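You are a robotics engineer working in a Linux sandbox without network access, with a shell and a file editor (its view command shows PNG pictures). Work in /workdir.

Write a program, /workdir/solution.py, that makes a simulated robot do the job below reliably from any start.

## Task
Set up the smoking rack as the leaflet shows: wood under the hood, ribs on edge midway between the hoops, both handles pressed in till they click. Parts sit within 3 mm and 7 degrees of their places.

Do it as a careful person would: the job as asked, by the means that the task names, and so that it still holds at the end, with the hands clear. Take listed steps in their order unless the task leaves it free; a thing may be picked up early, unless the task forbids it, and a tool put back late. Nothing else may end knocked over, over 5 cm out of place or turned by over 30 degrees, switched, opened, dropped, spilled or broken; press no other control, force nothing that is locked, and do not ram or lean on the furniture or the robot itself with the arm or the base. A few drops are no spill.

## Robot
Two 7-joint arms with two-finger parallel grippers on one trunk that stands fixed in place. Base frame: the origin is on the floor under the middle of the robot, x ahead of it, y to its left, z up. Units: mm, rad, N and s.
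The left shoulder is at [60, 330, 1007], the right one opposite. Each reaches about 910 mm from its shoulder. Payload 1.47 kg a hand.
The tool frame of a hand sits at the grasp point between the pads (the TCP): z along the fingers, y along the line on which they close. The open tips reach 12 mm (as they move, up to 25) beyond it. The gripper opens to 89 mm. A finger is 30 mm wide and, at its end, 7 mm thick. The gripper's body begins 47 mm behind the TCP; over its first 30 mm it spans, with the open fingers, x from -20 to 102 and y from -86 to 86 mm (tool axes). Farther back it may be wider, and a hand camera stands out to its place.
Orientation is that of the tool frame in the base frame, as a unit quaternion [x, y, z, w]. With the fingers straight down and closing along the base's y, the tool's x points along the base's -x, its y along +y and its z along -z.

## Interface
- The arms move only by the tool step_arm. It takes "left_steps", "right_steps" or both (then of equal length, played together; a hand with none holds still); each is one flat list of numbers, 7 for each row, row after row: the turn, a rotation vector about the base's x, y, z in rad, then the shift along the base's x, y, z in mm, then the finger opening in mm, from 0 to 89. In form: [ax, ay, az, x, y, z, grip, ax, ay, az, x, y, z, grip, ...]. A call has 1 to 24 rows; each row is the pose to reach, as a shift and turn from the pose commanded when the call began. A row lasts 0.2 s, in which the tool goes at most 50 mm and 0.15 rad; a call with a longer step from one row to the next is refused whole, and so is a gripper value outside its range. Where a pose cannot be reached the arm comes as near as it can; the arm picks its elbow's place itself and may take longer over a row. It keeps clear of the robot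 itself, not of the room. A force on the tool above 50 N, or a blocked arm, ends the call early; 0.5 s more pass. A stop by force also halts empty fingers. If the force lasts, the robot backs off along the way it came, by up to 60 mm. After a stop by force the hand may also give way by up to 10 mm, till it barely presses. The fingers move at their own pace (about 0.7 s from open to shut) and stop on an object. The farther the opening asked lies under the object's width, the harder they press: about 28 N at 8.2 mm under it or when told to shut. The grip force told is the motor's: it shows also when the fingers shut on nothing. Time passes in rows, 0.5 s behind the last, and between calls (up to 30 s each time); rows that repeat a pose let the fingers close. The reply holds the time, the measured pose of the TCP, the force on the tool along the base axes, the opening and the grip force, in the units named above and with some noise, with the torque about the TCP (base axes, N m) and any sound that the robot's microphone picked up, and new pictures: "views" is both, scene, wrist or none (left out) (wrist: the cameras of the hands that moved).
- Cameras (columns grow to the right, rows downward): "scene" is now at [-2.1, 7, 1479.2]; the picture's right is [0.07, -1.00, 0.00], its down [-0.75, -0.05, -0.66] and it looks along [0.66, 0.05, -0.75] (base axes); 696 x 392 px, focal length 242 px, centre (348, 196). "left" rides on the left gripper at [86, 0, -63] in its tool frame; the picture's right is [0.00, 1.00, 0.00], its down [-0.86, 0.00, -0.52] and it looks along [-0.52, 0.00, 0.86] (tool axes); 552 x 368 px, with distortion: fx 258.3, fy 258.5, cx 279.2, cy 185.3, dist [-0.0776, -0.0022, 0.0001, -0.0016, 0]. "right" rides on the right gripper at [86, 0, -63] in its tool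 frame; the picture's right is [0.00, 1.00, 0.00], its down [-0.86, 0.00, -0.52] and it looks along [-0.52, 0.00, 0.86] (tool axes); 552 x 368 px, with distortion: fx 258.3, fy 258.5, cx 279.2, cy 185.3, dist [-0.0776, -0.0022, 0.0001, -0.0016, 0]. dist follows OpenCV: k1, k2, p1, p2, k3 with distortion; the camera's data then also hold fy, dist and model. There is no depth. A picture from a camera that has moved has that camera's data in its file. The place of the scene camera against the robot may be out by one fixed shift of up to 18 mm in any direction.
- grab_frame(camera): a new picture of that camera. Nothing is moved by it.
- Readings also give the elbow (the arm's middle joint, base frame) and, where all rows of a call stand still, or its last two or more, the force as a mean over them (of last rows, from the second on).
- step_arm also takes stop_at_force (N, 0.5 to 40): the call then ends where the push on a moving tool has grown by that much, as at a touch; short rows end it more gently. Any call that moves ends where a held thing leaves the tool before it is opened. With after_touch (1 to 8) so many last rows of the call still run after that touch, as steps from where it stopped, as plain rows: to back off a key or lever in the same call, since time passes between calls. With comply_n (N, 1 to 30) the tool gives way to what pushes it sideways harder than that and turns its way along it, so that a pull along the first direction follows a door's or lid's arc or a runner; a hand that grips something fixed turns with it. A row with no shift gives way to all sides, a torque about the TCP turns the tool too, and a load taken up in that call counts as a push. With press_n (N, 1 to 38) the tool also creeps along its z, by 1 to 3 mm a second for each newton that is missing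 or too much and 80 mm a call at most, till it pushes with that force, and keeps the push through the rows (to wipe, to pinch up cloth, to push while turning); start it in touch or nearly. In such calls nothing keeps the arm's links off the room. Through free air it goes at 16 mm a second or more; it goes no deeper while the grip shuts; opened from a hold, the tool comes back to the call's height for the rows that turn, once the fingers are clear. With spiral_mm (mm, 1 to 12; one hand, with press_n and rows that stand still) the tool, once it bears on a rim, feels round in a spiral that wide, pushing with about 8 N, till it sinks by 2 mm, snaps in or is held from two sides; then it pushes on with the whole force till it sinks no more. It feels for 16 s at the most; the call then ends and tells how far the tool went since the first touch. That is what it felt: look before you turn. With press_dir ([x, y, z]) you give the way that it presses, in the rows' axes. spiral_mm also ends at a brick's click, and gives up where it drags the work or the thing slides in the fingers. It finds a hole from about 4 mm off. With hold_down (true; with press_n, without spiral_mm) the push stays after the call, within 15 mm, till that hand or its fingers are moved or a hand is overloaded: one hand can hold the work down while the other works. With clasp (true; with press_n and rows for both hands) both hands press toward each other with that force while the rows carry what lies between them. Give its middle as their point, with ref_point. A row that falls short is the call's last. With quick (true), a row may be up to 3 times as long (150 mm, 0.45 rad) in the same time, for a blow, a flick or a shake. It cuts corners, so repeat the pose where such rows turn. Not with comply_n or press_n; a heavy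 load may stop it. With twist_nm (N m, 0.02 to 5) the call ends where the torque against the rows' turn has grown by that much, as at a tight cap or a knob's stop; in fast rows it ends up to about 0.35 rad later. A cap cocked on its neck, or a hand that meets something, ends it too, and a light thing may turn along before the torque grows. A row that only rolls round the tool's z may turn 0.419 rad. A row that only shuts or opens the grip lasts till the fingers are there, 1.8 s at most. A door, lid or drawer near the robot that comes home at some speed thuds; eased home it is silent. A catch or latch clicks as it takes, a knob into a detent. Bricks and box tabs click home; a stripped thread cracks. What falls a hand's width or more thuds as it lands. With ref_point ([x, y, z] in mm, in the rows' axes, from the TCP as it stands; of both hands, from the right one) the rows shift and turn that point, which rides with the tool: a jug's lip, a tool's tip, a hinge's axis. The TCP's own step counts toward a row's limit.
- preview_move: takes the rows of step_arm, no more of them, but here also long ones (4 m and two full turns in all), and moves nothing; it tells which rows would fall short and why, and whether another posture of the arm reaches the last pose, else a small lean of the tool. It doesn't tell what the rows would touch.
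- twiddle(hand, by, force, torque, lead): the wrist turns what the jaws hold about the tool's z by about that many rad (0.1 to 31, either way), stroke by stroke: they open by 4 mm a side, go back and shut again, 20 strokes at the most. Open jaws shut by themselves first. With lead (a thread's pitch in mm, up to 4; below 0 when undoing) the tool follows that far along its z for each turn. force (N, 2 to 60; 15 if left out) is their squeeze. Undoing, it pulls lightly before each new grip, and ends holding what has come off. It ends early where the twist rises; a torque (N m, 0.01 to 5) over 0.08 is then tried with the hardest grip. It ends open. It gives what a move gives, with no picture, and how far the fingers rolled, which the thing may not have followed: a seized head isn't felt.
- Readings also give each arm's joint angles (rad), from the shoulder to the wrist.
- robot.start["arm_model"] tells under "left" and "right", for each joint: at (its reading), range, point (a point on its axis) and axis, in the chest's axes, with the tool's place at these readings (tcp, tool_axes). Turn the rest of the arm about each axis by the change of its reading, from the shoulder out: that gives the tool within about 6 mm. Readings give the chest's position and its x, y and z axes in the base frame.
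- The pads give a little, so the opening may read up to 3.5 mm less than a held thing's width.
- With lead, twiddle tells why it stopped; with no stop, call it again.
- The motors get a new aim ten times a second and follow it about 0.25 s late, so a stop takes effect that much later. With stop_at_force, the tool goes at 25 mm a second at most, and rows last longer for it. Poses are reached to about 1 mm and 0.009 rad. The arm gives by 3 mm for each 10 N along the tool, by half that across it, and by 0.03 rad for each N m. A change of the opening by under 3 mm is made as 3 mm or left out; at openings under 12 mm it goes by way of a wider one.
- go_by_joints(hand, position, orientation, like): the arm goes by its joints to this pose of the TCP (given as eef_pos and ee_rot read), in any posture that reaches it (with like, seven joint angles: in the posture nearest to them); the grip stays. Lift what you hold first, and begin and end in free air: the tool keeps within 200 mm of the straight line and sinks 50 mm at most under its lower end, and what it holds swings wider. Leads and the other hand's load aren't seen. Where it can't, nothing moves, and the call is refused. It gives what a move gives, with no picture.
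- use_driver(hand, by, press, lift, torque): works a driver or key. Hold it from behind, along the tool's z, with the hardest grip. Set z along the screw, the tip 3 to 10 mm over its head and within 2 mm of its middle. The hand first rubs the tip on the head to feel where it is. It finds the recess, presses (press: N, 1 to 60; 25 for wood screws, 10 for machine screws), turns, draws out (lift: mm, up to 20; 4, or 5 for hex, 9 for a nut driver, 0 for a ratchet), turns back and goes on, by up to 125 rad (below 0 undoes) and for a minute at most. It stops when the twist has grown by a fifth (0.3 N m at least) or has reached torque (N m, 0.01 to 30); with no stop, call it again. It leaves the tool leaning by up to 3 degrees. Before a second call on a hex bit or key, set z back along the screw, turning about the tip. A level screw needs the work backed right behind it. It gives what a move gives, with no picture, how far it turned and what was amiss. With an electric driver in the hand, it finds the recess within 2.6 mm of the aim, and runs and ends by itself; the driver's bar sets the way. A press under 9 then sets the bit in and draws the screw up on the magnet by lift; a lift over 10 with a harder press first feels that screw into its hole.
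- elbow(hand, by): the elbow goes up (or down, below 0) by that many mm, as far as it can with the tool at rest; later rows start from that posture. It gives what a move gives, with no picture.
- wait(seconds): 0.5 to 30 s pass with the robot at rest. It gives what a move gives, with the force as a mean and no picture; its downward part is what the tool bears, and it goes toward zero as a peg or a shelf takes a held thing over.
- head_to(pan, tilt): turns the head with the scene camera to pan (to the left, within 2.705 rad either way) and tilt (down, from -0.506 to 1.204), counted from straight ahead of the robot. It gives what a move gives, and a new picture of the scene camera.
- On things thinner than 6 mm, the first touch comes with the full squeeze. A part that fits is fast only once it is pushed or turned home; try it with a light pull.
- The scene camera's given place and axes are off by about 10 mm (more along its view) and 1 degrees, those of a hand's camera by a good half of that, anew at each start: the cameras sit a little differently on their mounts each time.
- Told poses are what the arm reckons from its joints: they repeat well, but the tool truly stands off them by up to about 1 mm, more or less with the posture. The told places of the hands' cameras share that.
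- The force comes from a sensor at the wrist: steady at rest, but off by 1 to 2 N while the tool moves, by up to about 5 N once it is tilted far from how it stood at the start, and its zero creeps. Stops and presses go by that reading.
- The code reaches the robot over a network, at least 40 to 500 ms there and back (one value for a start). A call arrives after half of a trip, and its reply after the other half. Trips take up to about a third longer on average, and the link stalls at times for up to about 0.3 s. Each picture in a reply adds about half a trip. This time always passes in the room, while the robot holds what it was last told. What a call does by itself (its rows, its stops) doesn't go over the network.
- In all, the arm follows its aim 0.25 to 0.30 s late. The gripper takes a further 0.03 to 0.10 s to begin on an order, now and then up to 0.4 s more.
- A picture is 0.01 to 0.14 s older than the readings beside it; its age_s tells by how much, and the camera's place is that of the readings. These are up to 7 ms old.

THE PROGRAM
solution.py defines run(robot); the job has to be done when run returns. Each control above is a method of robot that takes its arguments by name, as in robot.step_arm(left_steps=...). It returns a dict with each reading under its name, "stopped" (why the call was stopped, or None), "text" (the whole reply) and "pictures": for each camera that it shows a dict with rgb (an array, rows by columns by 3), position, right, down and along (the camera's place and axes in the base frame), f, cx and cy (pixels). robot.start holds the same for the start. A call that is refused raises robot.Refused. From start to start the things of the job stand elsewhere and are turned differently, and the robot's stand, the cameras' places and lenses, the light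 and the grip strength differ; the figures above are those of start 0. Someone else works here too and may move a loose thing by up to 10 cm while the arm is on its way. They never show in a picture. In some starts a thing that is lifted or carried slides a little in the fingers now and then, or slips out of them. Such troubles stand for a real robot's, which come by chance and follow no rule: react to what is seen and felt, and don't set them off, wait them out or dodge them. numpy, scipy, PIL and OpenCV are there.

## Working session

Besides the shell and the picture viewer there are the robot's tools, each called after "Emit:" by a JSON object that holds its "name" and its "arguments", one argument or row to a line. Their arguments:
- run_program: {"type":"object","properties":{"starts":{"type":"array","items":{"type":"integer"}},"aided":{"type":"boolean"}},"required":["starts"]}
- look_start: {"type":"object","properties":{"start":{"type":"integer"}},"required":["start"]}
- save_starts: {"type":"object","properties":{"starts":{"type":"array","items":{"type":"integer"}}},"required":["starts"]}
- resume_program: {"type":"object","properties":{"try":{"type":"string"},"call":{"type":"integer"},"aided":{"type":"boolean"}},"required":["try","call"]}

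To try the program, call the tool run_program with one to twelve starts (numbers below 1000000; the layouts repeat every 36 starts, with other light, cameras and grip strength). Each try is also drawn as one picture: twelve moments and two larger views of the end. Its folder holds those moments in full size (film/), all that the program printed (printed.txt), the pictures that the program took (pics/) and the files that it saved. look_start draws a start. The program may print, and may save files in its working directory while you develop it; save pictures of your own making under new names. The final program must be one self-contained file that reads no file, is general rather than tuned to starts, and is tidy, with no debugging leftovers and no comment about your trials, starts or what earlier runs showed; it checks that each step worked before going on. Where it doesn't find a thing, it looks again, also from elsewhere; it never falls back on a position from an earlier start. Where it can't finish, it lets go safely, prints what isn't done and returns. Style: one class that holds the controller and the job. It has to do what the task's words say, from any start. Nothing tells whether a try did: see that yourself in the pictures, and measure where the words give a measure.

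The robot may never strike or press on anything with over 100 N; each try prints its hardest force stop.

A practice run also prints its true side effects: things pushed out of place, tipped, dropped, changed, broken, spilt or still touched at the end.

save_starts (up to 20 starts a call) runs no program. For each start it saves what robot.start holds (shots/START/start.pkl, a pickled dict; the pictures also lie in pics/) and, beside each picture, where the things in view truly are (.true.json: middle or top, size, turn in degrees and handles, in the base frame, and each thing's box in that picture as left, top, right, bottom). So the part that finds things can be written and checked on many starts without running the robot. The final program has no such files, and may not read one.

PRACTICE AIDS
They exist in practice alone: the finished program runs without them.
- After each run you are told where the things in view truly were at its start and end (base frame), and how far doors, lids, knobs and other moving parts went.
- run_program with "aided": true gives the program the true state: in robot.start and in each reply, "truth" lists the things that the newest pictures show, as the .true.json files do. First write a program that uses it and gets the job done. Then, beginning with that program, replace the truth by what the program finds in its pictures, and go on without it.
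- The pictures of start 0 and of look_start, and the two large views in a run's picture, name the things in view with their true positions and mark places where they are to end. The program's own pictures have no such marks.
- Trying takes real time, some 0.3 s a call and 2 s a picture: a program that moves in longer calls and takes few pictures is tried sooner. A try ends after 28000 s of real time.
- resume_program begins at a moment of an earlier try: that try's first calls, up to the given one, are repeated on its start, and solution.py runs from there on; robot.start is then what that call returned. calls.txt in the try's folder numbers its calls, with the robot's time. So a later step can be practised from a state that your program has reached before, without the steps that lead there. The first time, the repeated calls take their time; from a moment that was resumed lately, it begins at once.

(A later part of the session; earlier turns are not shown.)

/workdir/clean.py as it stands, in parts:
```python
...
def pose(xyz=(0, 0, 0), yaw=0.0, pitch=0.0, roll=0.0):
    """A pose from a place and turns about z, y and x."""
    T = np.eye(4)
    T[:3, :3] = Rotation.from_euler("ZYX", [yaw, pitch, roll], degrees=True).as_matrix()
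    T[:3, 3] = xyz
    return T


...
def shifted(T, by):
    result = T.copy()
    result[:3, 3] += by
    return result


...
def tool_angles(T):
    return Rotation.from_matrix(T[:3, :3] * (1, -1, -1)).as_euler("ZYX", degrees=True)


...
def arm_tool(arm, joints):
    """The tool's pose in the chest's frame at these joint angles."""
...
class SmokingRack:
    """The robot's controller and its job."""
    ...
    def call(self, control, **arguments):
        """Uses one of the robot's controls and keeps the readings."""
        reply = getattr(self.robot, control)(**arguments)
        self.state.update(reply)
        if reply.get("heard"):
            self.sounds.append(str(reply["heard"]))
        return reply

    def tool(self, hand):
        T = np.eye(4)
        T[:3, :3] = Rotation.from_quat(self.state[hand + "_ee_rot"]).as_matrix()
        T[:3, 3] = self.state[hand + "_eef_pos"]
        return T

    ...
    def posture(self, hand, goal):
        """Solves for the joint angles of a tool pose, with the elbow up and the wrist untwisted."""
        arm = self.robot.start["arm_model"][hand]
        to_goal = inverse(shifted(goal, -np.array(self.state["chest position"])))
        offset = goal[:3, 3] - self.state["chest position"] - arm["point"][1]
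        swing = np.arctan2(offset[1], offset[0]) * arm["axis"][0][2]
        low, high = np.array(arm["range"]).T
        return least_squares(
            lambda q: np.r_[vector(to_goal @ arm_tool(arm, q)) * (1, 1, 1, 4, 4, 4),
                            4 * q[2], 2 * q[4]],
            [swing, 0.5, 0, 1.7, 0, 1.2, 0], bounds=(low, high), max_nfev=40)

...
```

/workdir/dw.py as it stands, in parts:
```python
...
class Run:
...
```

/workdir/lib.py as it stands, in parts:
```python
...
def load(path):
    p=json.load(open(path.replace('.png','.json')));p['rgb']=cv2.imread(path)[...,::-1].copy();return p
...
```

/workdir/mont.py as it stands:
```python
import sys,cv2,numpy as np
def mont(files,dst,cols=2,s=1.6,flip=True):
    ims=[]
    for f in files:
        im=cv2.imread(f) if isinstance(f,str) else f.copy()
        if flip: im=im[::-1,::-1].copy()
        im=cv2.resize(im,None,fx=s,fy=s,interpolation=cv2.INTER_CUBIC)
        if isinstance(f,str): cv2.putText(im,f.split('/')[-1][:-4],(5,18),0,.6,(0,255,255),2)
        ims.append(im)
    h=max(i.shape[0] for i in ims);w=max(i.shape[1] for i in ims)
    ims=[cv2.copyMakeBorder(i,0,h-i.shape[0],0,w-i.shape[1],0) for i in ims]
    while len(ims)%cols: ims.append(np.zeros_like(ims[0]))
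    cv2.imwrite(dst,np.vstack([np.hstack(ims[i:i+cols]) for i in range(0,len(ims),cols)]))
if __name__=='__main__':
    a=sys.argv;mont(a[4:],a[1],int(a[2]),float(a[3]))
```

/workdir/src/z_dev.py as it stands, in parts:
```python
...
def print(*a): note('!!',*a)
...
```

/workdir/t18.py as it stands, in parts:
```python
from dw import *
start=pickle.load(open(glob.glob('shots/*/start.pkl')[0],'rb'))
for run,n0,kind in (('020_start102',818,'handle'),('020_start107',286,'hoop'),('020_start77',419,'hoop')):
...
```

```bash
cd /workdir && cat runs/022_start111/printed.txt | head -40; grep -h -c REFUSED runs/02[01]*/notes.txt; grep -h REFUSED runs/02[01]*/notes.txt | cut -c1-260 | head -40
```

```text
{'left_eef_pos': [540.1, 429.7, 980.0], 'left_ee_rot': [0.985, 0.001, 0.173, 0.001], 'left_joint angles': [-0.175, -0.157, -0.052, 2.292, 0.112, 0.672, -0.304], 'left_elbow': [65.0, 334.1, 1305.0], 'right_eef_pos': [526.1, -402.7, 884.2], 'right_ee_rot': [0.909, 0.088, 0.405, -0.04], 'right_joint angles': [-0.138, -0.063, -0.009, 2.522, 2.021, 0.281, -2.269], 'right_elbow': [94.0, -335.0, 1303.0], "right joints allow a turn about the tool's z of": [5.236, -0.698]} True
0
0
0
0
0
0
3
1
5
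6
   [1206] REFUSED go_by_joints ['carry', 'hand_over', 'travel', 'swing', 'go'] it found no way there; nothing moved
   [1220] REFUSED go_by_joints ['withdraw', 'lay_down', 'travel', 'swing', 'go'] it found no way there; nothing moved
   [1258] REFUSED go_by_joints ['carry', 'hand_over', 'travel', 'swing', 'go'] it found no way there; nothing moved
   [988] REFUSED go_by_joints ['put', 'put', 'travel', 'swing', 'go'] it found no way there; nothing moved
   [875] REFUSED go_by_joints ['travel', 'swing', 'swing', 'swing', 'go'] it found no way there; nothing moved
   [877] REFUSED go_by_joints ['travel', 'swing', 'swing', 'swing', 'go'] it found no way there; nothing moved
   [1321] REFUSED go_by_joints ['put', 'put', 'travel', 'swing', 'go'] it found no way there; nothing moved
   [1328] REFUSED go_by_joints ['travel', 'swing', 'swing', 'swing', 'go'] it found no way there; nothing moved
   [1339] REFUSED go_by_joints ['withdraw', 'lay_down', 'travel', 'swing', 'go'] it found no way there; nothing moved
   [143] REFUSED go_by_joints ['put', 'put', 'travel', 'swing', 'go'] it found no way there; nothing moved
   [159] REFUSED go_by_joints ['inspect', 'look', 'travel', 'swing', 'go'] it found no way there; nothing moved
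   [187] REFUSED go_by_joints ['put', 'put', 'travel', 'swing', 'go'] it found no way there; nothing moved
   [200] REFUSED go_by_joints ['put', 'put', 'travel', 'swing', 'go'] it found no way there; nothing moved
   [919] REFUSED go_by_joints ['carry', 'hand_over', 'travel', 'swing', 'go'] it found no way there; nothing moved
   [1018] REFUSED go_by_joints ['take_hold', 'take_hold', 'travel', 'swing', 'go'] it found no way there; nothing moved
```

```bash
cd /workdir && python3 rep.py 020 2>&1 | cut -c1-200 | head -120
```

```text
== 020_start102 END t 1651.1 calls 889 pics 219
   claim[4] handle 0s ['[ 0.2 -0.6 0.7] y-1 t1/0', '- far']
   claim[4] rib 30s ['[0.7 0.6 0.5] y0 t0/0', '[0.4 0.2 0.1] y0 t0/0', '[0.4 0.2 0.4] y1 t0/0', '[-24.7 0. -0.2] y1 t0/0']
   [51] SURPRISE bring.inspect.look rib [ 764. -440. 779.] tilt 0 by 25 target None
   inhand[76] chunk [-1.9 1. -4.4 -0.1 16.8 0. ] err [-1.1 -1.4 -5.8] y0 t10/7 nominal [-0.1 0. -1.2] y0 t7/7
      PICK[53] chunk right lean feels 7.2 1.5
   locate[86] check chunk 0.76 1.6 0.98 [-0.5 0.3 -0.7] y1 t23/25 [-1.8 2. 3.8]
   !! chunk: it isn't in its place; looking again
   inhand[218] chunk [-0.6 0.2 -4.4 -0. -2. 0.2] err [-1.3 0.5 -6.1] y-0 t2/90 nominal [-0.7 0.3 -1.7] y-0 t0/90
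      PICK[278] hoop right lean feels 5.1 9.1
   locate[329] check hoop 0.34 1.7 1.00 [-0.3 -1.3 0.2] y1 t2/4 [-0.6 -0.4 -0.4] BAD
   !! hoop: it isn't in its place; looking again
   inhand[405] hoop [ 0. -1. -7.7 1.3 -0.6 -0.1] err [-0.9 -0.2 -9.4] y-1 t1/2 nominal [-0.8 0.8 -1.6] y-1 t0/2
   locate[463] check hoop 0.37 1.7 1.00 [-0.8 -2.3 1.5] y1 t2/3
   [569] shift pick None stopped in row 6 (left hand): the held thing left the tool
   !! hoop: it slipped out; looking again
   claim[575] hoop 0s ['[-0.2 -3.3 4.7] y-1 t1/5']
   locate[580] bring hoop 0.32 1.7 1.00 [ 0. -2.1 0.3] y-0 t6/5 BAD
   claim[580] hoop 0s [None]
   !! hoop: it has been moved; looking again
   locate[634] bring rib 0.35 2.0 0.46 [-25.1 0. 0.4] y0 t0/0
   inhand[652] rib [-1.3 -0.5 -1.4 0.1 1.8 0.1] err [-26.4 0.2 -0.2] y-0 t2/0 nominal [-25.1 0.7 1.1] y-0 t0/0
   [661] SURPRISE check.inspect.look rib [758. -57. 774.] tilt 0 by 25 target rib
   locate[661] check rib 0.42 1.7 0.57 [-25.2 0.2 0. ] y-0 t0/0 [ 0.1 0.1 -0.2]
   [812] move travel None stopped in row 2 (right hand): the held thing left the tool
   !! handle: the arm was stopped on its way; looking again
   claim[818] handle 0s [None]
   claim[822] handle 0s [None]
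   claim[834] handle 0s [None]
   claim[845] handle 0s [None]
   claim[856] handle 0s [None]
   claim[867] handle 0s [None]
   claim[878] handle 0s [None]
   !! Stopped, as a handle isn't to be found. Not done: handles.
== 020_start107 END t 636.5 calls 357 pics 101
   claim[4] handle 0s ['- far', '[-0.6 -0.4 -0.2] y-0 t1/0']
   [281] move travel None stopped in row 3 (right hand): the held thing left the tool
   !! hoop: the arm was stopped on its way; looking again
   claim[286] hoop 0s [None]
   claim[290] hoop 0s [None]
   claim[302] hoop 0s [None]
   claim[313] hoop 0s [None]
   claim[324] hoop 0s [None]
   claim[335] hoop 0s [None]
   claim[346] hoop 0s [None]
   !! Stopped, as a hoop isn't to be found. Not done: handles, hoops, ribs.
== 020_start76 END t 1092.7 calls 617 pics 140
   claim[4] handle 0s ['[-1.1 -0.9 0.6] y-1 t1/0', '- far']
   claim[4] hoop 0s ['[-2.2 -0.6 -0.1] y-0 t0/0', '[-2. -0.2 -0.1] y-0 t1/0', '[-1.6 -1.5 3.7] y-1 t0/0', '[-2.1 -1.4 2. ] y-1 t6/0', '[-0.1 -0.8 1.5] y0 t1/0']
   still[61] chunk 0.28 [-0.3 -0.9 -0.1 0. 0. -0.3] ALARM
   !! chunk: it isn't where it was seen; looking again
   still[76] chunk 0.30 [-0.6 -0.4 -0. 0. 0. -0. ] ALARM
   !! chunk: it isn't where it was seen; looking again
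   still[121] chunk 0.27 [-0.6 -0.5 -0.1 0. 0. -0.6] ALARM
   !! chunk: it isn't where it was seen; looking again
   inhand[144] chunk [-3. 0.4 -0.9 -0. -0.7 -0. ] err [-3.4 -0.2 -2.4] y-0 t1/0 nominal [-0.4 -0.6 -1.6] y-0 t0/0
   inhand[176] chunk [-1.5 0.5 -3.5 -0.1 -3. -0. ] err [ 1.6 -0.2 -5.1] y-0 t3/90 nominal [ 0.1 0.3 -1.6] y-0 t0/90
   inhand[300] hoop [-0.4 -0.1 -7. -0.6 2.4 0.1] err [-1.9 0.1 -7.5] y-0 t4/1 nominal [-1.4 0.1 -0.5] y-0 t2/1
   inhand[344] hoop [ -1.8 -0.4 -13.5 -0.1 2. 0.5] err [-1.2 0.9 -9. ] y0 t2/0 nominal [0.1 0.8 4.6] y-0 t3/0
   locate[357] bring hoop 0.47 1.7 1.00 [-2.7 -0.4 -0.1] y-1 t2/0
   inhand[436] hoop [-1. -0.1 0.4 -0.7 1. -0. ] err [-2.7 0.2 -0.6] y-0 t1/0 nominal [-1.7 0.3 -1. ] y-0 t2/0
   locate[579] check rib 0.58 1.6 0.71 [-0. 0.3 -0.1] y0 t0/0 [2.4 0.5 0. ]
   !! rib: it isn't in its place; looking again
   !! Stopped, as no hand can get at a rib. Not done: handles, ribs.
== 020_start77 END t 789.5 calls 489 pics 131
   claim[4] handle 0s ['- far', '[-0. 0.2 -0.6] y-0 t1/0']
   locate[76] check chunk 0.82 1.2 0.97 [ 0.1 0.3 -1. ] y-1 t0/0 [ 1.9 -0.1 -1.3]
   inhand[336] hoop [-4.8 -1.2 -3.2 0.1 2.2 1.1] err [-3.9 -0.3 -6.3] y1 t1/1 nominal [ 0.7 0.8 -2.9] y-0 t3/1
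   [414] move travel None stopped in row 4 (left hand): the held thing left the tool
   !! hoop: the arm was stopped on its way; looking again
   claim[419] hoop 0s [None]
   claim[423] hoop 0s [None]
   claim[434] hoop 0s [None]
   claim[445] hoop 0s [None]
   claim[456] hoop 0s [None]
   claim[467] hoop 0s [None]
   claim[478] hoop 0s [None]
   !! Stopped, as a hoop isn't to be found. Not done: handles, hoops, ribs.
== 020_start79 END t 1020.3 calls 664 pics 149
   locate[80] bring chunk 0.81 2.0 0.96 [-2.6 -0.7 -0.6] y1 t19/21
   [151] SURPRISE bring.pick.pick chunk [ 547. -357. 754.] tilt 0 by 66 target chunk
   still[151] chunk 0.02 [ 0.4 -0. -0. 0. 0. 0. ] ALARM
   !! chunk: it isn't where it was seen; looking again
   locate[156] bring chunk 0.01 2.0 0.02 - far BAD
   inhand[172] chunk [-2. -0.7 -5.5 0.1 0.3 -0. ] err [ 0.4 -1.4 -6.8] y1 t0/0 nominal [-0.3 0.7 -1.3] y1 t0/0
   !! chunk: it isn't in its place; looking again
   still[238] hood 0.50 [13.4 -0. -0.1 -0. 0.1 -0.1] ALARM
   !! hood: it isn't where it was seen; looking again
   still[263] hood 0.50 [13.2 0.2 -0.3 0. 0.2 -0.1] ALARM
   !! hood: it isn't where it was seen; looking again
   inhand[329] hoop [ -5.6 0. -12.5 1.2 2.5 0. ] err [ -6.5 -0.9 -13.5] y0 t3/1 nominal [-0.8 -0.9 -1.1] y0 t0/1
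   inhand[341] hoop [-2.4 -0. -7.3 1. 2.7 -0.1] err [ -0.8 0.2 -11. ] y-0 t2/4 nominal [ 1.1 0.3 -3.6] y-0 t4/4
   locate[657] check rib 0.62 1.7 0.72 [ 0.5 -0.4 0.6] y-0 t0/0 [2.8 0.2 0.3]
   !! rib: it isn't in its place; looking again
   !! Stopped, as no hand can get at a rib. Not done: handles, ribs.
== 020_start80 END t 1044.0 calls 605 pics 138
   claim[4] handle 0s ['[0.1 0.5 0.4] y0 t0/0', '- far']
   [67] shift pick None stopped in row 5 (left hand): the force on the tool passed its limit at 50 N (the readings are from after the stop)
   still[163] chunk 0.28 [-0.8 -0.4 -0. -0. 0. 0.2] ALARM
   !! chunk: it isn't where it was seen; looking again
   still[176] chunk 0.36 [-0.2 -0.9 -0.1 -0. 0.1 -3.6] ALARM
   !! chunk: it isn't where it was seen; looking again
   inhand[200] chunk [-2.2 -0.5 -3.1 0. -5.4 -0. ] err [ 2.2 -0.4 -4.3] y-1 t5/1 nominal [-0.1 -0.9 -1.2] y-1 t0/1
      PICK[220] hood left lean feels 10.9 0.4
   inhand[555] rib [-2.4 -0.1 -2.9 -0.1 2.6 -0. ] err [-3.3 0.3 -4. ] y0 t3/0 nominal [-0.9 0.5 -1.2] y0 t0/0
   locate[563] check rib 0.61 1.6 0.74 [ 0. 0.7 -0. ] y-0 t0/0 [5. 1.1 0. ]
   !! rib: it isn't in its place; looking again
   locate[598] check rib 0.63 1.7 0.73 [ 0.9 -0.2 0.4] y-0 t0/0 [2.3 0.1 0.4]
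   !! rib: it isn't in its place; looking again
   !! Stopped, as no hand can get at a rib. Not done: handles, ribs.
```

```bash
cd /workdir && awk '/\[12[0-9]\]/{f=1} f{print} /\[21[0-9]\]/{exit}' runs/021_start111/notes.txt | cut -c1-210; sed -n 136,147p runs/021_start111/calls.txt | cut -c1-300
```

```text
  refit[121] inspect pan 0.53 1.7 [-0.   0.7 -0.2  0. ] [-0.5  0.2  0. ] y0 t0/0
  locate[121] 2 chunk 0.70 1.2 0.97 [-1.2  0.  -0.2] y-0 t0/0 [ 0.  -0.8 -0.6] 
  locate[127] 2 chunk 0.72 2.0 0.98 [ 0.5  0.5 -1. ] y0 t0/0  
 PICK[129] chunk right - [ 11.2 -48.   -0. ] depth 15 cost 2.5 [ 534.6 -400.6  753. ] -> (-18.5, 103.0)
  still[137] chunk 0.84 [-0.3 -0.1 -0.2  0.  -0.   0.1] 
  still[139] chunk 0.86 [-0.  -0.3 -0.3 -0.  -0.   0.2] 
   [143] REFUSED go_by_joints ['put', 'put', 'travel', 'swing', 'go'] it found no way there; nothing moved
  refit[146] in_hand pan 0.80 0.5 [ 0.3 -0.3 -0.6 -0.1] [-0.1 -0.2 -0.5] y-0 t0/0
  inhand[149] chunk [ 1.8 -0.4 -2.  -0.  -0.   0. ] err [-1.7  0.8 -4. ] y-0 t0/1 nominal [ 0.1  0.4 -1.9] y-0 t0/1 sc 0.05 0.16 rel [ 1.3 -0.  31.2]
  feel[153] 0.1 [ 0.   0.9 -0.1]
   [159] REFUSED go_by_joints ['inspect', 'look', 'travel', 'swing', 'go'] it found no way there; nothing moved
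  refit[162] inspect pan 0.73 1.6 [0.4 0.4 0.5 0. ] [ 0.3  0.3 -0. ] y-0 t0/0
  locate[162] 2 chunk 0.78 1.2 0.97 [-0.5  0.  -0.4] y1 t0/0 [-1.2 -0.6 -0.8] 
  locate[166] 4 chunk 0.71 4.0 0.98 [-0.1  0.2 -1.3] y-0 t21/22  
 PICK[172] chunk right - [ 17.6 -48.8   0.2] depth 15 cost 3.4 [ 529.9 -332.8  757.7] -> (-55.5, 103.0)
  still[180] chunk 0.72 [ 0.  -0.4 -0.4 -0.   0.2  0.5] 
  still[183] chunk 0.78 [-0.2 -0.6 -0.4 -0.1  0.2  0. ] 
   [187] REFUSED go_by_joints ['put', 'put', 'travel', 'swing', 'go'] it found no way there; nothing moved
  refit[190] in_hand pan 0.65 0.9 [-0.4 -0.3 -0.4 -0.1] [-0.1  0.  -0.4] y-0 t0/0
  inhand[193] chunk [-0.3  0.4  2.2  0.1 -0.   0.1] err [-0.1  0.3  0.7] y-0 t8/9 nominal [ 0.5 -0.  -1.4] y-0 t8/9 sc 0.23 0.34 rel [ -32.3 -182.5  101.3]
   [200] REFUSED go_by_joints ['put', 'put', 'travel', 'swing', 'go'] it found no way there; nothing moved
  inhand[206] chunk [-0.5  0.   0.9 -0.1 -0.  -0. ] err [-0.3 -0.2 -0.8] y-0 t21/22 nominal [ 0.5 -0.2 -1.5] y-0 t21/22 sc 0.53 0.57 rel [ -89.2 -499.2   31.2]
  feel[208] 0.9 [-0.4  0.8  2.5]
!! chunk: the hand can't reach its aim
  locate[219] 4 chunk 0.71 4.0 0.98 [ 0.3  0.  -1.3] y-0 t20/22  
136 250.1 s step_arm
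137 250.2 s grab_frame
138 252.3 s step_arm
139 252.5 s grab_frame
140 254.3 s step_arm
141 256.4 s step_arm
142 257.8 s step_arm
143 263.1 s step_arm
144 264.4 s step_arm
145 264.6 s grab_frame
146 267.9 s go_by_joints
147 269.2 s step_arm
```

```bash
cd /workdir && cat > t20.py <<'E'
from dw import *
R=Run('021_start111');p=R.by[146];np.set_printoptions(precision=3);print(repr(p['tool']))
st=pickle.load(open(sorted(glob.glob('shots/*/start.pkl'))[0],'rb'))
S=SmokingRack(Record(start=st));arm=st['arm_model']['right']
q0=np.array([-0.138, -0.063, -0.009, 2.522, 2.021, 0.281, -2.269]);q1=S.posture('right',p['tool']).x;print(q1)
for q in np.linspace(q0,q1,9): T=arm_tool(arm,q);print(T[:3,3]+(0,0,1007),tool_angles(T))
E
python3 t20.py
```

```text
array([[  0.668,  -0.02 ,   0.744, 655.3  ],
       [ -0.01 ,  -1.   ,  -0.017, 162.5  ],
       [  0.744,   0.004,  -0.668, 817.5  ],
       [  0.   ,   0.   ,   0.   ,   1.   ]])
[ 0.943  0.976 -0.246  1.262 -0.927  0.525  1.611]
[ 525.821 -403.05   884.238] [ 10.962 -47.995   0.209]
[ 582.252 -348.631  891.015] [  7.435 -44.     10.97 ]
[ 625.874 -283.799  889.753] [  6.453 -37.066  16.532]
[ 655.863 -213.548  880.923] [  6.794 -29.465  16.826]
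[ 673.689 -141.903  866.408] [  6.769 -23.626  12.911]
[681.981 -70.571 849.333] [  5.655 -21.871   6.436]
[682.73    1.631 833.444] [  3.918 -25.73   -0.131]
[675.367  78.109 822.158] [  2.171 -35.104  -3.677]
[655.51  162.512 817.505] [ -0.834 -48.046  -0.384]
```

```bash
cd /workdir && cat clean.py > solution.py && cat >> solution.py <<'E'

def run(robot):
    np.set_printoptions(precision=2,suppress=True,linewidth=200)
    s=SmokingRack(robot);h='right';arm=robot.start['arm_model'][h]
    goal=pose((655.3,162.5,884),-0.83,-48.05,180);chest=np.array(s.state['chest position'])
    def go(T,like):
        k={} if like is None else dict(like=list(map(float,like)))
        try:
            r=s.call('go_by_joints',hand=h,position=T[:3,3].tolist(),orientation=Rotation.from_matrix(T[:3,:3]).as_quat().tolist(),**k)
            print('ok',np.array(r['right_joint angles']),like,r['stopped'],r['t']);return True
        except robot.Refused as e: print('refused',e,like);return False
    q0=np.array(s.state['right_joint angles']);T0=s.tool(h);q1=s.posture(h,goal).x
    for share in (1,.9,.8,.7,.6,.5,.4,.3):
        q=q0+share*(q1-q0);print(share)
        if go(shifted(arm_tool(arm,q),chest),q): break
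    go(goal,q1)
    print('back');go(T0,q0)
    print(s.state['text'])
E
```

```text
(no output)
```

Emit:
{"name": "resume_program", "arguments": {
  "try": "021_start111",
  "call": 142,
  "aided": true
}}

```text
start 111: the program ran to its end; ended at 265 s after 4 calls; force stops 0; side effects: smoke chunk3 is still touched; picture: runs/023_start111/film.png
truly, at the start (base frame, mm): smoking pan middle [681.0, 59.0, 749.0], turned -91.0 degrees; hickory chunk middle [590.0, -169.0, 764.0], turned -95.0 degrees; hickory chunk middle [546.0, -82.0, 754.0], turned 37.0 degrees; hickory chunk middle [530.0, -333.0, 759.0], turned -72.0 degrees; hickory chunk middle [535.0, -400.0, 754.0], turned 101.0 degrees; smoke hood middle [612.0, 363.0, 768.0], turned 1.0 degrees; wire hoop middle [734.0, 261.0, 775.0], turned -89.0 degrees; wire hoop middle [733.0, 297.0, 775.0], turned -89.0 degrees; wire hoop middle [732.0, 333.0, 775.0], turned -89.0 degrees; wire hoop middle [732.0, 369.0, 775.0], turned -89.0 degrees; wire hoop middle [731.0, 405.0, 775.0], turned -89.0 degrees; rib portion middle [705.0, -165.0, 779.0], turned -86.0 degrees; rib portion middle [707.0, -227.0, 779.0], turned -88.0 degrees; rib portion middle [734.0, -284.0, 779.0], turned 83.0 degrees; rib portion middle [711.0, -351.0, 779.0], turned -92.0 degrees; carrying handle middle [731.0, 447.0, 794.0], turned -89.0 degrees
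truly, at the end (base frame, mm): smoking pan middle [681.0, 59.0, 749.0], turned -91.0 degrees; hickory chunk middle [702.0, 161.0, 759.0], turned -91.0 degrees; hickory chunk middle [739.0, 161.0, 759.0], turned -1.0 degrees; hickory chunk middle [664.0, 163.0, 860.0], turned 89.0 degrees; smoke hood middle [612.0, 363.0, 768.0], turned 1.0 degrees; wire hoop middle [734.0, 261.0, 775.0], turned -89.0 degrees; wire hoop middle [733.0, 297.0, 775.0], turned -89.0 degrees; wire hoop middle [732.0, 333.0, 775.0], turned -89.0 degrees; wire hoop middle [732.0, 369.0, 775.0], turned -89.0 degrees; wire hoop middle [731.0, 405.0, 775.0], turned -89.0 degrees; rib portion middle [705.0, -165.0, 779.0], turned -86.0 degrees; rib portion middle [707.0, -227.0, 779.0], turned -88.0 degrees; rib portion middle [734.0, -284.0, 779.0], turned 83.0 degrees; carrying handle middle [731.0, 447.0, 794.0], turned -89.0 degrees; carrying handle middle [730.0, 491.0, 794.0], turned -89.0 degrees; hoop board middle [686.0, 374.0, 752.0], turned -89.0 degrees
1
refused it found no way there; nothing moved [ 0.93  0.85 -0.21  1.29 -0.88  0.59  1.5 ]
0.9
ok [ 0.82  0.76 -0.18  1.41 -0.59  0.56  1.12] [ 0.82  0.76 -0.19  1.42 -0.59  0.56  1.12] None 262.8
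ok [ 0.93  0.85 -0.22  1.29 -0.87  0.58  1.5 ] [ 0.93  0.85 -0.21  1.29 -0.88  0.59  1.5 ] None 264.2
back
refused it found no way there; nothing moved [-0.14 -0.06 -0.01  2.52  2.02  0.28 -2.27]
t: 264.2
left_eef_pos: [539.9, 429.9, 980.0]
left_ee_rot: [0.985, 0.001, 0.173, 0.001]
left_ft_force: [-0.3, 0.1, 0.2]
left_moment: [-0.02, -0.05, -0.02]
left_opening: 88.8
left_gripper_force: 0.0
left_joint angles: [-0.175, -0.159, -0.052, 2.292, 0.112, 0.672, -0.304]
left_elbow: [65.0, 334.1, 1305.0]
right_eef_pos: [655.2, 163.0, 883.9]
right_ee_rot: [0.913, -0.004, 0.408, 0.003]
right_ft_force: [0.0, 0.8, -0.2]
right_moment: [-0.11, 0.02, -0.11]
right_opening: 28.8
right_gripper_force: 23.3
right_joint angles: [0.934, 0.853, -0.216, 1.295, -0.873, 0.579, 1.496]
right_elbow: [221.0, -132.1, 1160.9]
chest position: [0.1, 0.1, 1006.9]
chest axes: [[1.0, 0.0001, 0.0], [-0.0001, 1.0, 0.0], [0.0, 0.0, 1.0]]
head pan, tilt: [0.016, 0.859]
```

```bash
cd /workdir && for r in 021_start110 021_start109; do echo == $r; awk '/PICK/{k=$2} k=="hoop" && /PICK|feel|press|locate|!!|DROP|inhand/' runs/$r/notes.txt | cut -c1-190 | head -70; done
```

```text
== 021_start110
 PICK[321] hoop right - [ -7.3 -48.2   0.5] depth 19 cost 3.2 [735.7  87.8 774.4] -> (0, -114.0)
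  inhand[341] hoop [-0.1 -0.4 -0.6  1.   0.1  0.1] err [ 0.9  0.1 -0.5] y0 t0/1 nominal [1.  0.6 0.1] y0 t1/1 sc 0.59 0.60 rel [ 0.5 -1.9 35.6]
  feel[345] 5.7 [ 0.5  0.2 -1.6]
  press[346] 16 [ 0.9  0.4 -2.3] [-1.6  0.2 15.4] 
  press[347] 1 [ 0.3 -0.5 -2.1] [2.3 0.8 0.9] 
  inhand[349] hoop [-0.5 -0.9 -0.3  0.2  0.1  0. ] err [ 1.2 -1.  -0.8] y-0 t1/0 nominal [ 1.6 -0.1 -0.6] y-1 t1/0 sc 0.53 0.60 rel [ 0.7 -0.8 -1.7]
  locate[358] 2 hoop 0.63 1.6 1.00 [ 1.  -0.5 -1. ] y1 t1/0 [ 0.2 -0.3 -1.6] 
  locate[364] 2 hoop 0.47 1.6 1.00 [ 0.   0.1 -1.7] y0 t1/0  
 PICK[368] hoop left - [ -8.2 -48.1   1.8] depth 19 cost 3.0 [748.  195.1 773.3] -> (0, -70.0)
  inhand[391] hoop [-0.6 -2.2 -0.7 -7.8  0.   0.1] err [-0.3 -2.3 -2.2] y0 t8/0 nominal [ 0.3 -0.2 -1.5] y0 t0/0 sc 0.43 0.44 rel [-0.3 -0.7 35.7]
  feel[395] 8.0 [ 1.1 -2.5 -1.7]
  press[396] 16 [-0.4 -2.1 -0.2] [-0.5 -1.1 14. ] 
  press[397] 1 [-0.4  0.2 -0.8] [ 3.5 -0.6  1.7] 
  inhand[399] hoop [-0.9 -2.7  0.6 -9.5 -0.1  0.1] err [-0.5 -1.4 -1.4] y-0 t2/4 nominal [ 0.5  1.4 -1.6] y-0 t8/4 sc 0.55 0.61 rel [ 0.1 -1.   1.2]
  locate[408] 2 hoop 0.43 1.6 1.00 [-0.8 -0.4 -4.2] y-0 t1/4 [ 1.3 -0.1 -1. ] 
  locate[414] 2 hoop 0.48 1.6 1.00 [-0.9 -0.7 -1.7] y0 t1/0  
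 PICK[418] hoop left - [ -7.6 -37.9   1.8] depth 19 cost 1.7 [739.  123.4 773.3] -> (0, -26.0)
  inhand[439] hoop [ 0.5 -2.2 -0.7 -7.9  0.1  0.2] err [-0.6 -1.9 -2.9] y0 t8/1 nominal [-1.1  0.3 -2.2] y0 t0/1 sc 0.55 0.56 rel [-2.4 -3.4 34.9]
  feel[443] 11.0 [ 0.8 -1.   0.9]
  press[444] 16 [-0.3 -3.8  0.6] [-3.9  1.1 13.8] 
  press[445] 1 [-0.4 -2.2  0.5] [ 1.7 -1.4  1.2] 
  inhand[447] hoop [-0.5 -2.5 -0.2 -8.5  0.1  0.1] err [-0.5 -1.7 -3.8] y-0 t1/7 nominal [-0.   0.8 -3.2] y-0 t8/7 sc 0.68 0.72 rel [-0.2 -3.1  0.8]
  locate[456] 2 hoop 0.42 1.7 1.00 [ 0.1  0.  -4.2] y-0 t2/3 [ 0.6 -0.4 -0.1] 
  locate[462] 2 hoop 0.50 1.6 1.00 [-0.2  0.8 -1.5] y0 t3/0  
 PICK[466] hoop left - [ -8.5 -28.3   3.3] depth 19 cost 1.5 [743.9 159.8 773.5] -> (0, 18.0)
  inhand[487] hoop [ 0.6  3.3 -0.2 10.3  0.  -0. ] err [-0.   3.6 -2.5] y0 t10/2 nominal [-0.6  0.3 -2.3] y0 t1/2 sc 0.47 0.49 rel [ 0.4  3.1 35.9]
  feel[489] 0.6 [ 0.  -2.7  1.7]
  press[490] 16 [ -2.6   4.3 -26.9] [-1.9  4.7  9.3] 
  press[491] 1 [ -4.5   5.2 -26.3] [0.2 2.1 1.2] 
  inhand[496] hoop [  2.5  -3.6  -1.1 -10.2   0.8  -0.1] err [  1.8  10.9 -15. ] y-1 t21/64 nominal [ -0.6  14.6 -14.7] y-1 t10/64 sc 0.30 0.55 rel [ -3.6  -3.3 -25.8]
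  inhand[499] hoop [-0.8 -0.1  3.  -0.5  3.2 -0. ] err [ -1.1  14.8 -11.5] y-1 t11/64 nominal [ -0.3  14.3 -14.5] y-1 t11/64 sc 0.44 0.56 rel [-7.   0.9  1.8]
  feel[501] 0.3 [ 0.5 -0.7  0.4]
  press[502] 16 [  5.3   2.9 -26.8] [ 3.   0.8 11.8] 
  press[503] 1 [  3.9   3.8 -25.9] [ 1.4 -0.5  0.2] 
  inhand[505] hoop [-4.   0.2 -1.3 -0.8  1.3 -0. ] err [ -3.6  18.5 -18.7] y0 t2/67 nominal [  0.3  18.4 -17.1] y0 t4/67 sc 0.26 0.40 rel [  2.6   4.9 -30.2]
  locate[514] 2 hoop 0.19 1.6 1.00 [-15.4   8.6  12.7] y34 t3/80 [ 0.2 -0.5 -1.3] BAD
!! hoop: it isn't in its place
  locate[528] 4 hoop 0.68 3.7 1.00 [ 0.7 -0.5  0.8] y35 t80/80 [  8.6 -17.9 -13.7] 
 PICK[534] hoop right FALLEN [-10.4  -7.4  -0. ] depth 12 cost 17.5 [ 710.2 -111.8  756.8] -> (0, 18.0)
  inhand[578] hoop [-3.8 -1.2  1.6 -0.3  0.8  0.6] err [-1.4  0.7 -1.9] y0 t1/1 nominal [-5.2 -0.5 -3.5] y-0 t0/1 sc 0.29 0.60 rel [-4.4 -0.5 38. ]
  feel[582] 6.5 [ 0.8  1.4 -0.3]
  press[583] 16 [ 1.2  2.1 -3. ] [ 1.   0.5 11.9] 
  press[584] 1 [ 0.7  0.7 -2.9] [2.9 0.3 1.2] 
  inhand[586] hoop [-4.8 -1.3  1.9 -0.5  0.4  0.4] err [-0.5 -0.3 -2.5] y0 t1/3 nominal [-5.4 -1.6 -4.3] y-0 t1/3 sc 0.35 0.59 rel [ 0.2  1.  -2.4]
  locate[595] 2 hoop 0.69 1.7 1.00 [-0.4  0.3 -0.6] y-0 t3/3 [ 0.   0.4 -0.9] 
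  locate[601] 2 hoop 0.49 1.6 1.00 [-0.1 -0.2 -2.1] y1 t2/0  
 PICK[605] hoop left - [-13.5 -27.8  15.6] depth 15 cost 4.3 [751.9 230.8 772.9] -> (0, 62.0)
  inhand[623] hoop [ 0.5 -0.  -0.4  0.5  0.2 -0. ] err [ 0.   0.5 -2.4] y-0 t1/1 nominal [-0.5  0.5 -2. ] y-0 t0/1 sc 0.67 0.68 rel [ 1.4 -1.  37. ]
  feel[627] 8.5 [ 1.1 -0.7  0.7]
  press[628] 16 [-0.  -1.3 -2. ] [-1.3  0.9 14.1] 
  press[629] 1 [-0.3  0.3 -2.1] [ 2.  -0.8  0.8] 
  inhand[631] hoop [ 1.3  2.7 -1.3  8.  -0.9 -0.2] err [ 0.7  2.3 -3.4] y-0 t7/1 nominal [-0.6 -0.4 -2.1] y-0 t1/1 sc 0.52 0.60 rel [ 1.1  2.6 -2.9]
  inhand[637] hoop [ 0.9  2.   0.5  9.9 -0.2 -0.1] err [-0.8  1.4 -0.8] y-0 t9/3 nominal [-1.7 -0.6 -1.3] y-0 t1/3 sc 0.60 0.67 rel [ 0.5  1.9 22.7]
  feel[641] 13.7 [ 0.8 -0.5  0.4]
  inhand[644] hoop [ 0.7 -0.5  0.1 -0.3 -0.2 -0. ] err [-0.8 -1.5 -1.3] y0 t10/9 nominal [-1.5 -1.  -1.4] y0 t10/9 sc 0.71 0.78 rel [ 2.1 -3.  19.1]
  feel[648] 9.1 [ 1.1 -0.5 -0.1]
  press[649] 16 [ 1.9 -2.  -1.7] [-2.   1.2 14.9] 
  press[650] 1 [ 1.4 -0.4 -1.9] [1.1 0.3 1.2] 
  inhand[655] hoop [ 0.4  2.6  0.3  7.9 -0.   0.1] err [-0.4  1.4 -2. ] y0 t8/1 nominal [-0.8 -1.2 -2.3] y0 t1/1 sc 0.50 0.52 rel [ 0.4  2.5 -1.5]
  inhand[661] hoop [ 0.9 -4.4  0.5 -9.7  0.  -0. ] err [-0.5 -4.4 -0.8] y0 t10/3 nominal [-1.4 -0.1 -1.4] y0 t1/3 sc 0.60 0.62 rel [ 0.3 -4.2 22.7]
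  feel[665] 0.5 [ 1.9  2.  -0.1]
  press[666] 16 [ 1.4 -5.5 -5.9] [-0.4  0.  15.6] 
  press[667] 1 [ 0.7 -2.9 -4.8] [ 1.2 -2.5  1.5] 
  inhand[672] hoop [ 0.   3.4  0.4 11.8  0.   0.1] err [-0.5 -0.8 -3.3] y-0 t20/23 nominal [-0.5 -4.  -4.2] y-0 t8/23 sc 0.30 0.30 rel [ 1.4  6.6 -3.7]
  inhand[678] hoop [ 0.4  3.9  0.4 11.3  0.   0. ] err [-0.8  0.1 -2.8] y-0 t20/20 nominal [-1.2 -3.7 -3.7] y-0 t8/20 sc 0.58 0.58 rel [ 1.8  7.6 19.8]
  feel[682] 8.8 [ 1.  -0.8  0.6]
  press[683] 16 [-0.4 -0.9 -1.6] [-2.6  0.8 13.7] 
  press[684] 1 [-0.3  0.  -2.3] [ 2.3 -1.4  1. ] 
  inhand[689] hoop [-0.3  2.3  1.1  7.9  0.1 -0.2] err [-0.5 -3.3 -1.6] y0 t4/4 nominal [-0.1 -5.8 -2.2] y0 t12/4 sc 0.65 0.69 rel [-0.  -3.7 -1.4]
  inhand[695] hoop [ 1.3  3.4  0.9 11.1 -0.2  0. ] err [-0.4 -1.6 -1.9] y0 t1/4 nominal [-1.7 -5.1 -2.1] y0 t12/4 sc 0.67 0.74 rel [ 0.9 -2.8 22.7]
== 021_start109
 PICK[282] hoop left - [ -3.4 -48.6   3.4] depth 19 cost 2.5 [710.  296.  773.9] -> (0, -114.0)
  inhand[303] hoop [-1.6 -1.  -1.3 -1.3 -0.2  0.1] err [-0.6 -0.5 -1.8] y0 t1/2 nominal [ 1.   0.5 -0.5] y0 t0/2 sc 0.28 0.55 rel [-2.2 -1.1 35.8]
  feel[307] 9.3 [ 0.6 -2.3  0.9]
  press[308] 16 [-0.5 -1.1 -2.3] [ 1.1 -2.  13.9] 
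  press[309] 1 [-1.1  0.5 -2.3] [ 1.4 -2.7  1.7] 
  inhand[311] hoop [-1.3  0.7 -1.8  1.7 -0.2  0.1] err [-0.6  1.7 -2.2] y0 t3/2 nominal [ 0.7  1.  -0.4] y-0 t1/2 sc 0.44 0.57 rel [-0.   2.1 -2.6]
  locate[320] 2 hoop 0.67 1.7 1.00 [ 0.  -0.2 -0.2] y0 t1/1 [ 0.3  0.3 -0.7] 
  locate[326] 2 hoop 0.54 1.6 1.00 [-0.6  0.2 -1.1] y-0 t0/0  
 PICK[330] hoop left - [ -1.1 -28.3   0. ] depth 19 cost 1.7 [708.4 223.2 773.9] -> (0, -70.0)
!! hoop: the arm was stopped on its way
  locate[358] 4 hoop 0.81 3.9 1.00 [0.1 1.8 0.6] y-7 t90/90  
 PICK[364] hoop right FALLEN [ 73.5 -29.6   0. ] depth 5.2 cost 29.0 [750.4 -79.3 748.6] -> (0, -70.0)
  inhand[392] hoop [ 0.8  0.2 -0.7  1.1  0.1  0. ] err [-0.4 -0.1 -0.8] y1 t1/1 nominal [ 0.4  0.1 -0.1] y1 t0/1 sc 0.45 0.48 rel [ 0.9  0.4 35.7]
  feel[394] 9.4 [ 1.3 -1.9  0. ]
  press[395] 16 [-0.6 -2.1 -2.1] [-2.8 -0.3 15.9] 
  press[396] 1 [-0.7  0.1 -2.2] [ 0.4 -1.9  2.4] 
  inhand[398] hoop [ 0.8 -0.2 -0.1  1.   0.1  0.1] err [-0.4  0.7 -0.9] y0 t1/0 nominal [ 0.4  0.5 -0.8] y0 t2/0 sc 0.56 0.58 rel [-0.1 -0.  -1.5]
  locate[407] 2 hoop 0.68 1.7 1.00 [-1.  -0.1 -0. ] y0 t1/0 [ 0.2  0.5 -0.7] 
  locate[413] 2 hoop 0.51 1.6 1.00 [ 0.5  0.3 -0.2] y0 t2/0  
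 PICK[417] hoop left - [ -1.9 -28.6   2.3] depth 19 cost 0.8 [708.5 187.2 774.8] -> (0, -26.0)
 DROP[434] hoop [717.1 146.9 931.5]
!! hoop: dropped
  locate[447] 2 hoop 0.49 1.6 1.00 [ 0.4 -0.2 -1.6] y0 t1/0  
 PICK[451] hoop left - [ -0.9 -28.9   0.7] depth 19 cost 0.8 [709.4 258.8 773.4] -> (0, -26.0)
  inhand[468] hoop [-0.6 -0.1  0.1  1.6  0.1  0.1] err [-0.6 -0.1 -1.5] y0 t1/1 nominal [-0.   0.  -1.7] y-0 t0/1 sc 0.56 0.57 rel [-1.   0.4 36.4]
  feel[472] 9.9 [ 0.2 -2.4 -0.9]
  press[473] 16 [-0.8 -2.5 -1.9] [-0.8 -0.8 15.2] 
  press[474] 1 [-1.  -0.5 -1.8] [ 2.8 -0.7  1.8] 
  inhand[476] hoop [-0.4 -3.9  0.9 -9.8  2.  -0.1] err [ 0.5 -4.2 -0.9] y-0 t11/1 nominal [ 0.9 -0.3 -1.8] y-0 t2/1 sc 0.43 0.51 rel [ 0.1 -3.5 -1.3]
  inhand[479] hoop [-0.1  3.4  0.4 10.2 -0.   0.1] err [-0.4  2.6  0.6] y0 t10/2 nominal [-0.2 -0.8  0.3] y0 t1/2 sc 0.46 0.47 rel [ 1.1  3.1 21.3]
  feel[483] 12.6 [ 0.2 -1.7 -0.5]
  inhand[486] hoop [-0.1  0.2  0.3  0.9 -0.1  0.2] err [-0.5  0.2 -0.9] y-0 t9/9 nominal [-0.4 -0.1 -1.1] y-0 t10/9 sc 0.48 0.50 rel [ 2.1 -2.3 17.8]
  feel[490] 6.5 [ 3.4 -2.2 -2.1]
  press[491] 16 [ 1.8 -1.7 -2. ] [-2.2 -0.7 14.7] 
  press[492] 1 [ 2.6  0.7 -1. ] [ 3.  -2.1  1.6] 
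  inhand[494] hoop [-0.2  0.1  0.4  1.3  0.   0.1] err [-0.6 -0.2 -1.5] y-0 t1/1 nominal [-0.5 -0.3 -2. ] y-0 t2/1 sc 0.63 0.64 rel [-0.   0.6 -0.9]
  locate[503] 2 hoop 0.69 1.7 1.00 [ 0.2 -0.6  0.4] y-0 t1/1 [ 0.3  0.1 -0.3] 
  locate[509] 2 hoop 0.49 1.6 1.00 [ 0.2  0.3 -2. ] y0 t1/0  
 PICK[513] hoop left - [ -4.7 -17.8  13.1] depth 19 cost 3.2 [710.2 331.3 773. ] -> (0, 18.0)
  inhand[533] hoop [-0.4 -0.8  0.9 -1.9 -0.2 -0.1] err [ 0.1 -0.7 -1.3] y-0 t2/0 nominal [ 0.5  0.1 -2.2] y-0 t0/0 sc 0.60 0.65 rel [-0.4 -0.1 37.2]
  feel[537] 4.4 [ 1.2 -1.2 -1.9]
  press[538] 16 [ 0.5 -1.2 -2.4] [-1.9  1.  15.7] 
  press[539] 1 [-0.8  0.1 -2. ] [ 2.7 -1.3  1.8] 
  inhand[541] hoop [-1.2 -3.   1.7 -8.5 -0.2  0.1] err [-0.4 -2.3 -0.7] y-0 t8/1 nominal [ 0.9  0.7 -2.4] y-0 t1/1 sc 0.53 0.67 rel [-0.7 -3.  -0.8]
  inhand[544] hoop [ -0.2  -3.8   0.9 -10.1  -0.2  -0. ] err [ 0.3 -2.8 -2. ] y-0 t9/1 nominal [ 0.6  1.  -2.8] y-0 t1/1 sc 0.51 0.52 rel [-0.1 -3.4 19.8]
  feel[547] 11.2 [-0.1 -0.7 -0.7]
  press[548] 16 [ 0.8 -7.1  9.6] [ 0.4 -4.3 15. ] 
  press[549] 1 [-2.  -3.1  9.2] [ 0.3 -0.1 -0.2] 
  inhand[551] hoop [-1.8  0.9  2.4  3.6 -1.1  0.1] err [-1.  -0.3 -1.1] y-0 t14/17 nominal [ 0.8 -0.7 -3.6] y-0 t10/17 sc 0.38 0.63 rel [-1.4  1.3 11.6]
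  inhand[554] hoop [-0.5  2.2  0.3  6.9 -0.1 -0.2] err [ 0.5  0.2 -2.7] y-0 t17/17 nominal [ 1.  -1.9 -3.4] y-0 t10/17 sc 0.48 0.56 rel [ 1.2  2.5 33.9]
  feel[558] 5.6 [ 3.8 -1.6 -2.1]
  press[559] 16 [ 1.8 -1.3 -3.7] [-1.2 -0.5 15.1] 
  press[560] 1 [ 2.   0.4 -3. ] [ 3.2 -1.7  1.5] 
  inhand[562] hoop [-0.7  3.   3.4 10.3  0.5 -0.2] err [-0.   1.3 -0.7] y-0 t4/1 nominal [ 0.7 -2.1 -3.8] y-0 t7/1 sc 0.36 0.51 rel [0.  1.7 0.1]
  locate[571] 2 hoop 0.69 1.7 1.00 [ 0.3 -0.1 -0.1] y-0 t1/1 [ 0.1 -0.1 -0.4] 
  locate[575] 4 hoop 0.46 3.8 1.00 [-2.7  2.3  0.3] y72 t89/90  
 PICK[587] hoop left FALLEN [-55.8  -8.6  -0. ] depth 5.2 cost 19.3 [663.7 201.5 753.3] -> (0, 62.0)
  inhand[619] hoop [ 0.1 -0.4  0.2  1.3 -0.1  0.2] err [-1.6 -0.8 -2.9] y0 t1/1 nominal [-1.5 -1.2 -3.1] y0 t0/1 sc 0.38 0.46 rel [-0.3 -0.7 35.5]
  feel[623] 6.5 [ 1.   0.  -0.4]
  press[624] 16 [ 0.2  4.1 -1.1] [-1.4 -0.9 14.7] 
  press[625] 1 [ 0.3  1.6 -2. ] [2.6 1.  1.7] 
  inhand[630] hoop [ 0.1 -0.5  0.5 -0.1 -0.1  0.1] err [-2.  -0.6 -2.9] y0 t2/4 nominal [-1.9 -1.1 -3.5] y0 t2/4 sc 0.36 0.43 rel [ 1.   1.3 -1.5]
  locate[639] 2 hoop 0.69 1.7 1.00 [-0.7 -0.9 -0.1] y0 t1/2 [-0.2  0.6  1.3] 
  locate[643] 2 rib 0.50 2.0 0.61 [0.2 0.  1.5] y0 t0/0  
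```

```bash
cd /workdir && awk '/PICK/{k=$2} k=="hood"' runs/021_start108/notes.txt | cut -c1-190 | head -50
```

```text
 PICK[270] hood left - [-79.2 -18.    0. ] depth 21 cost 1.0 [563.5 434.1 768.7] -> (0, 103.0)
   [278] SURPRISE bring.carry.take_hold hood [618. 399. 768.] tilt 0 by 65
  still[278] hood 0.11 [ 3.2 -2.2  0.   0.  -0.   0.7] ALARM
!! hood: it isn't where it was seen
  locate[285] 2 hood 0.14 1.9 1.00 - far  BAD
 claim[285] hood 1s ['[ 0.7 -0.  -0. ] y0 t0/0']
 PICK[289] hood left - [101.1 -48.    0. ] depth 16 cost 14.8 [617.9 399.7 768. ] -> (0, 103.0)
  still[298] hood 0.76 [-0.1 -0.   0.3 -0.1  0.2  0.1] 
!! hood: the fingers met something on the way in
  locate[306] 2 hood 0.70 1.9 1.00 [1.  0.2 0.9] y0 t0/0  
 PICK[308] hood left - [-78.9 -18.   -0. ] depth 16 cost 13.5 [617.6 400.  768.9] -> (0, 103.0)
  still[318] hood 0.66 [-0.1  0.5 -1.  -0.  -0.1 -0.1] 
!! hood: the fingers met something on the way in
  locate[326] 2 hood 0.70 1.9 1.00 [0.9 0.  0.4] y0 t0/0  
 PICK[330] hood left - [101.1 -48.   -0. ] depth 16 cost 19.3 [617.8 399.9 768.4] -> (0, 103.0)
!! hood: the fingers met something on the way in
  locate[347] 2 hood 0.64 1.9 1.00 [0.9 0.3 1.1] y0 t0/0  
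 PICK[349] hood left - [101.1 -28.   -0. ] depth 16 cost 11.3 [617.5 399.9 769.1] -> (0, 103.0)
  refit[367] in_hand pan 0.72 0.4 [-0.2 -0.4  0.1  0. ] [0.2 1.9 0.2] y0 t0/0
  inhand[370] hood [-0.5 -0.1  0.2  0.   0.4 -0.1] err [-1.2  0.8  0.2] y0 t1/0 nominal [-0.7  0.9 -0. ] y0 t0/0 sc 0.43 0.42 rel [-1.4  0.5 47.6]
  feel[374] 0.9 [ 0.2 -0.1 -0.3]
  refit[382] inspect pan 0.72 1.2 [0.1 0.1 0.  0.1] [0.3 2.  0.2] y0 t0/0
  locate[382] 2 hood 0.64 1.9 1.00 [0.2 1.9 0.1] y1 t0/0 [ 1.2  1.3 -0.6] 
  refit[388] inspect board 0.78 1.4 [-0.1 -0.1  0.1  0.1] 
  locate[388] 2 hoop 0.69 1.7 1.00 [-0.5  1.  -0.4] y-1 t1/0  
```

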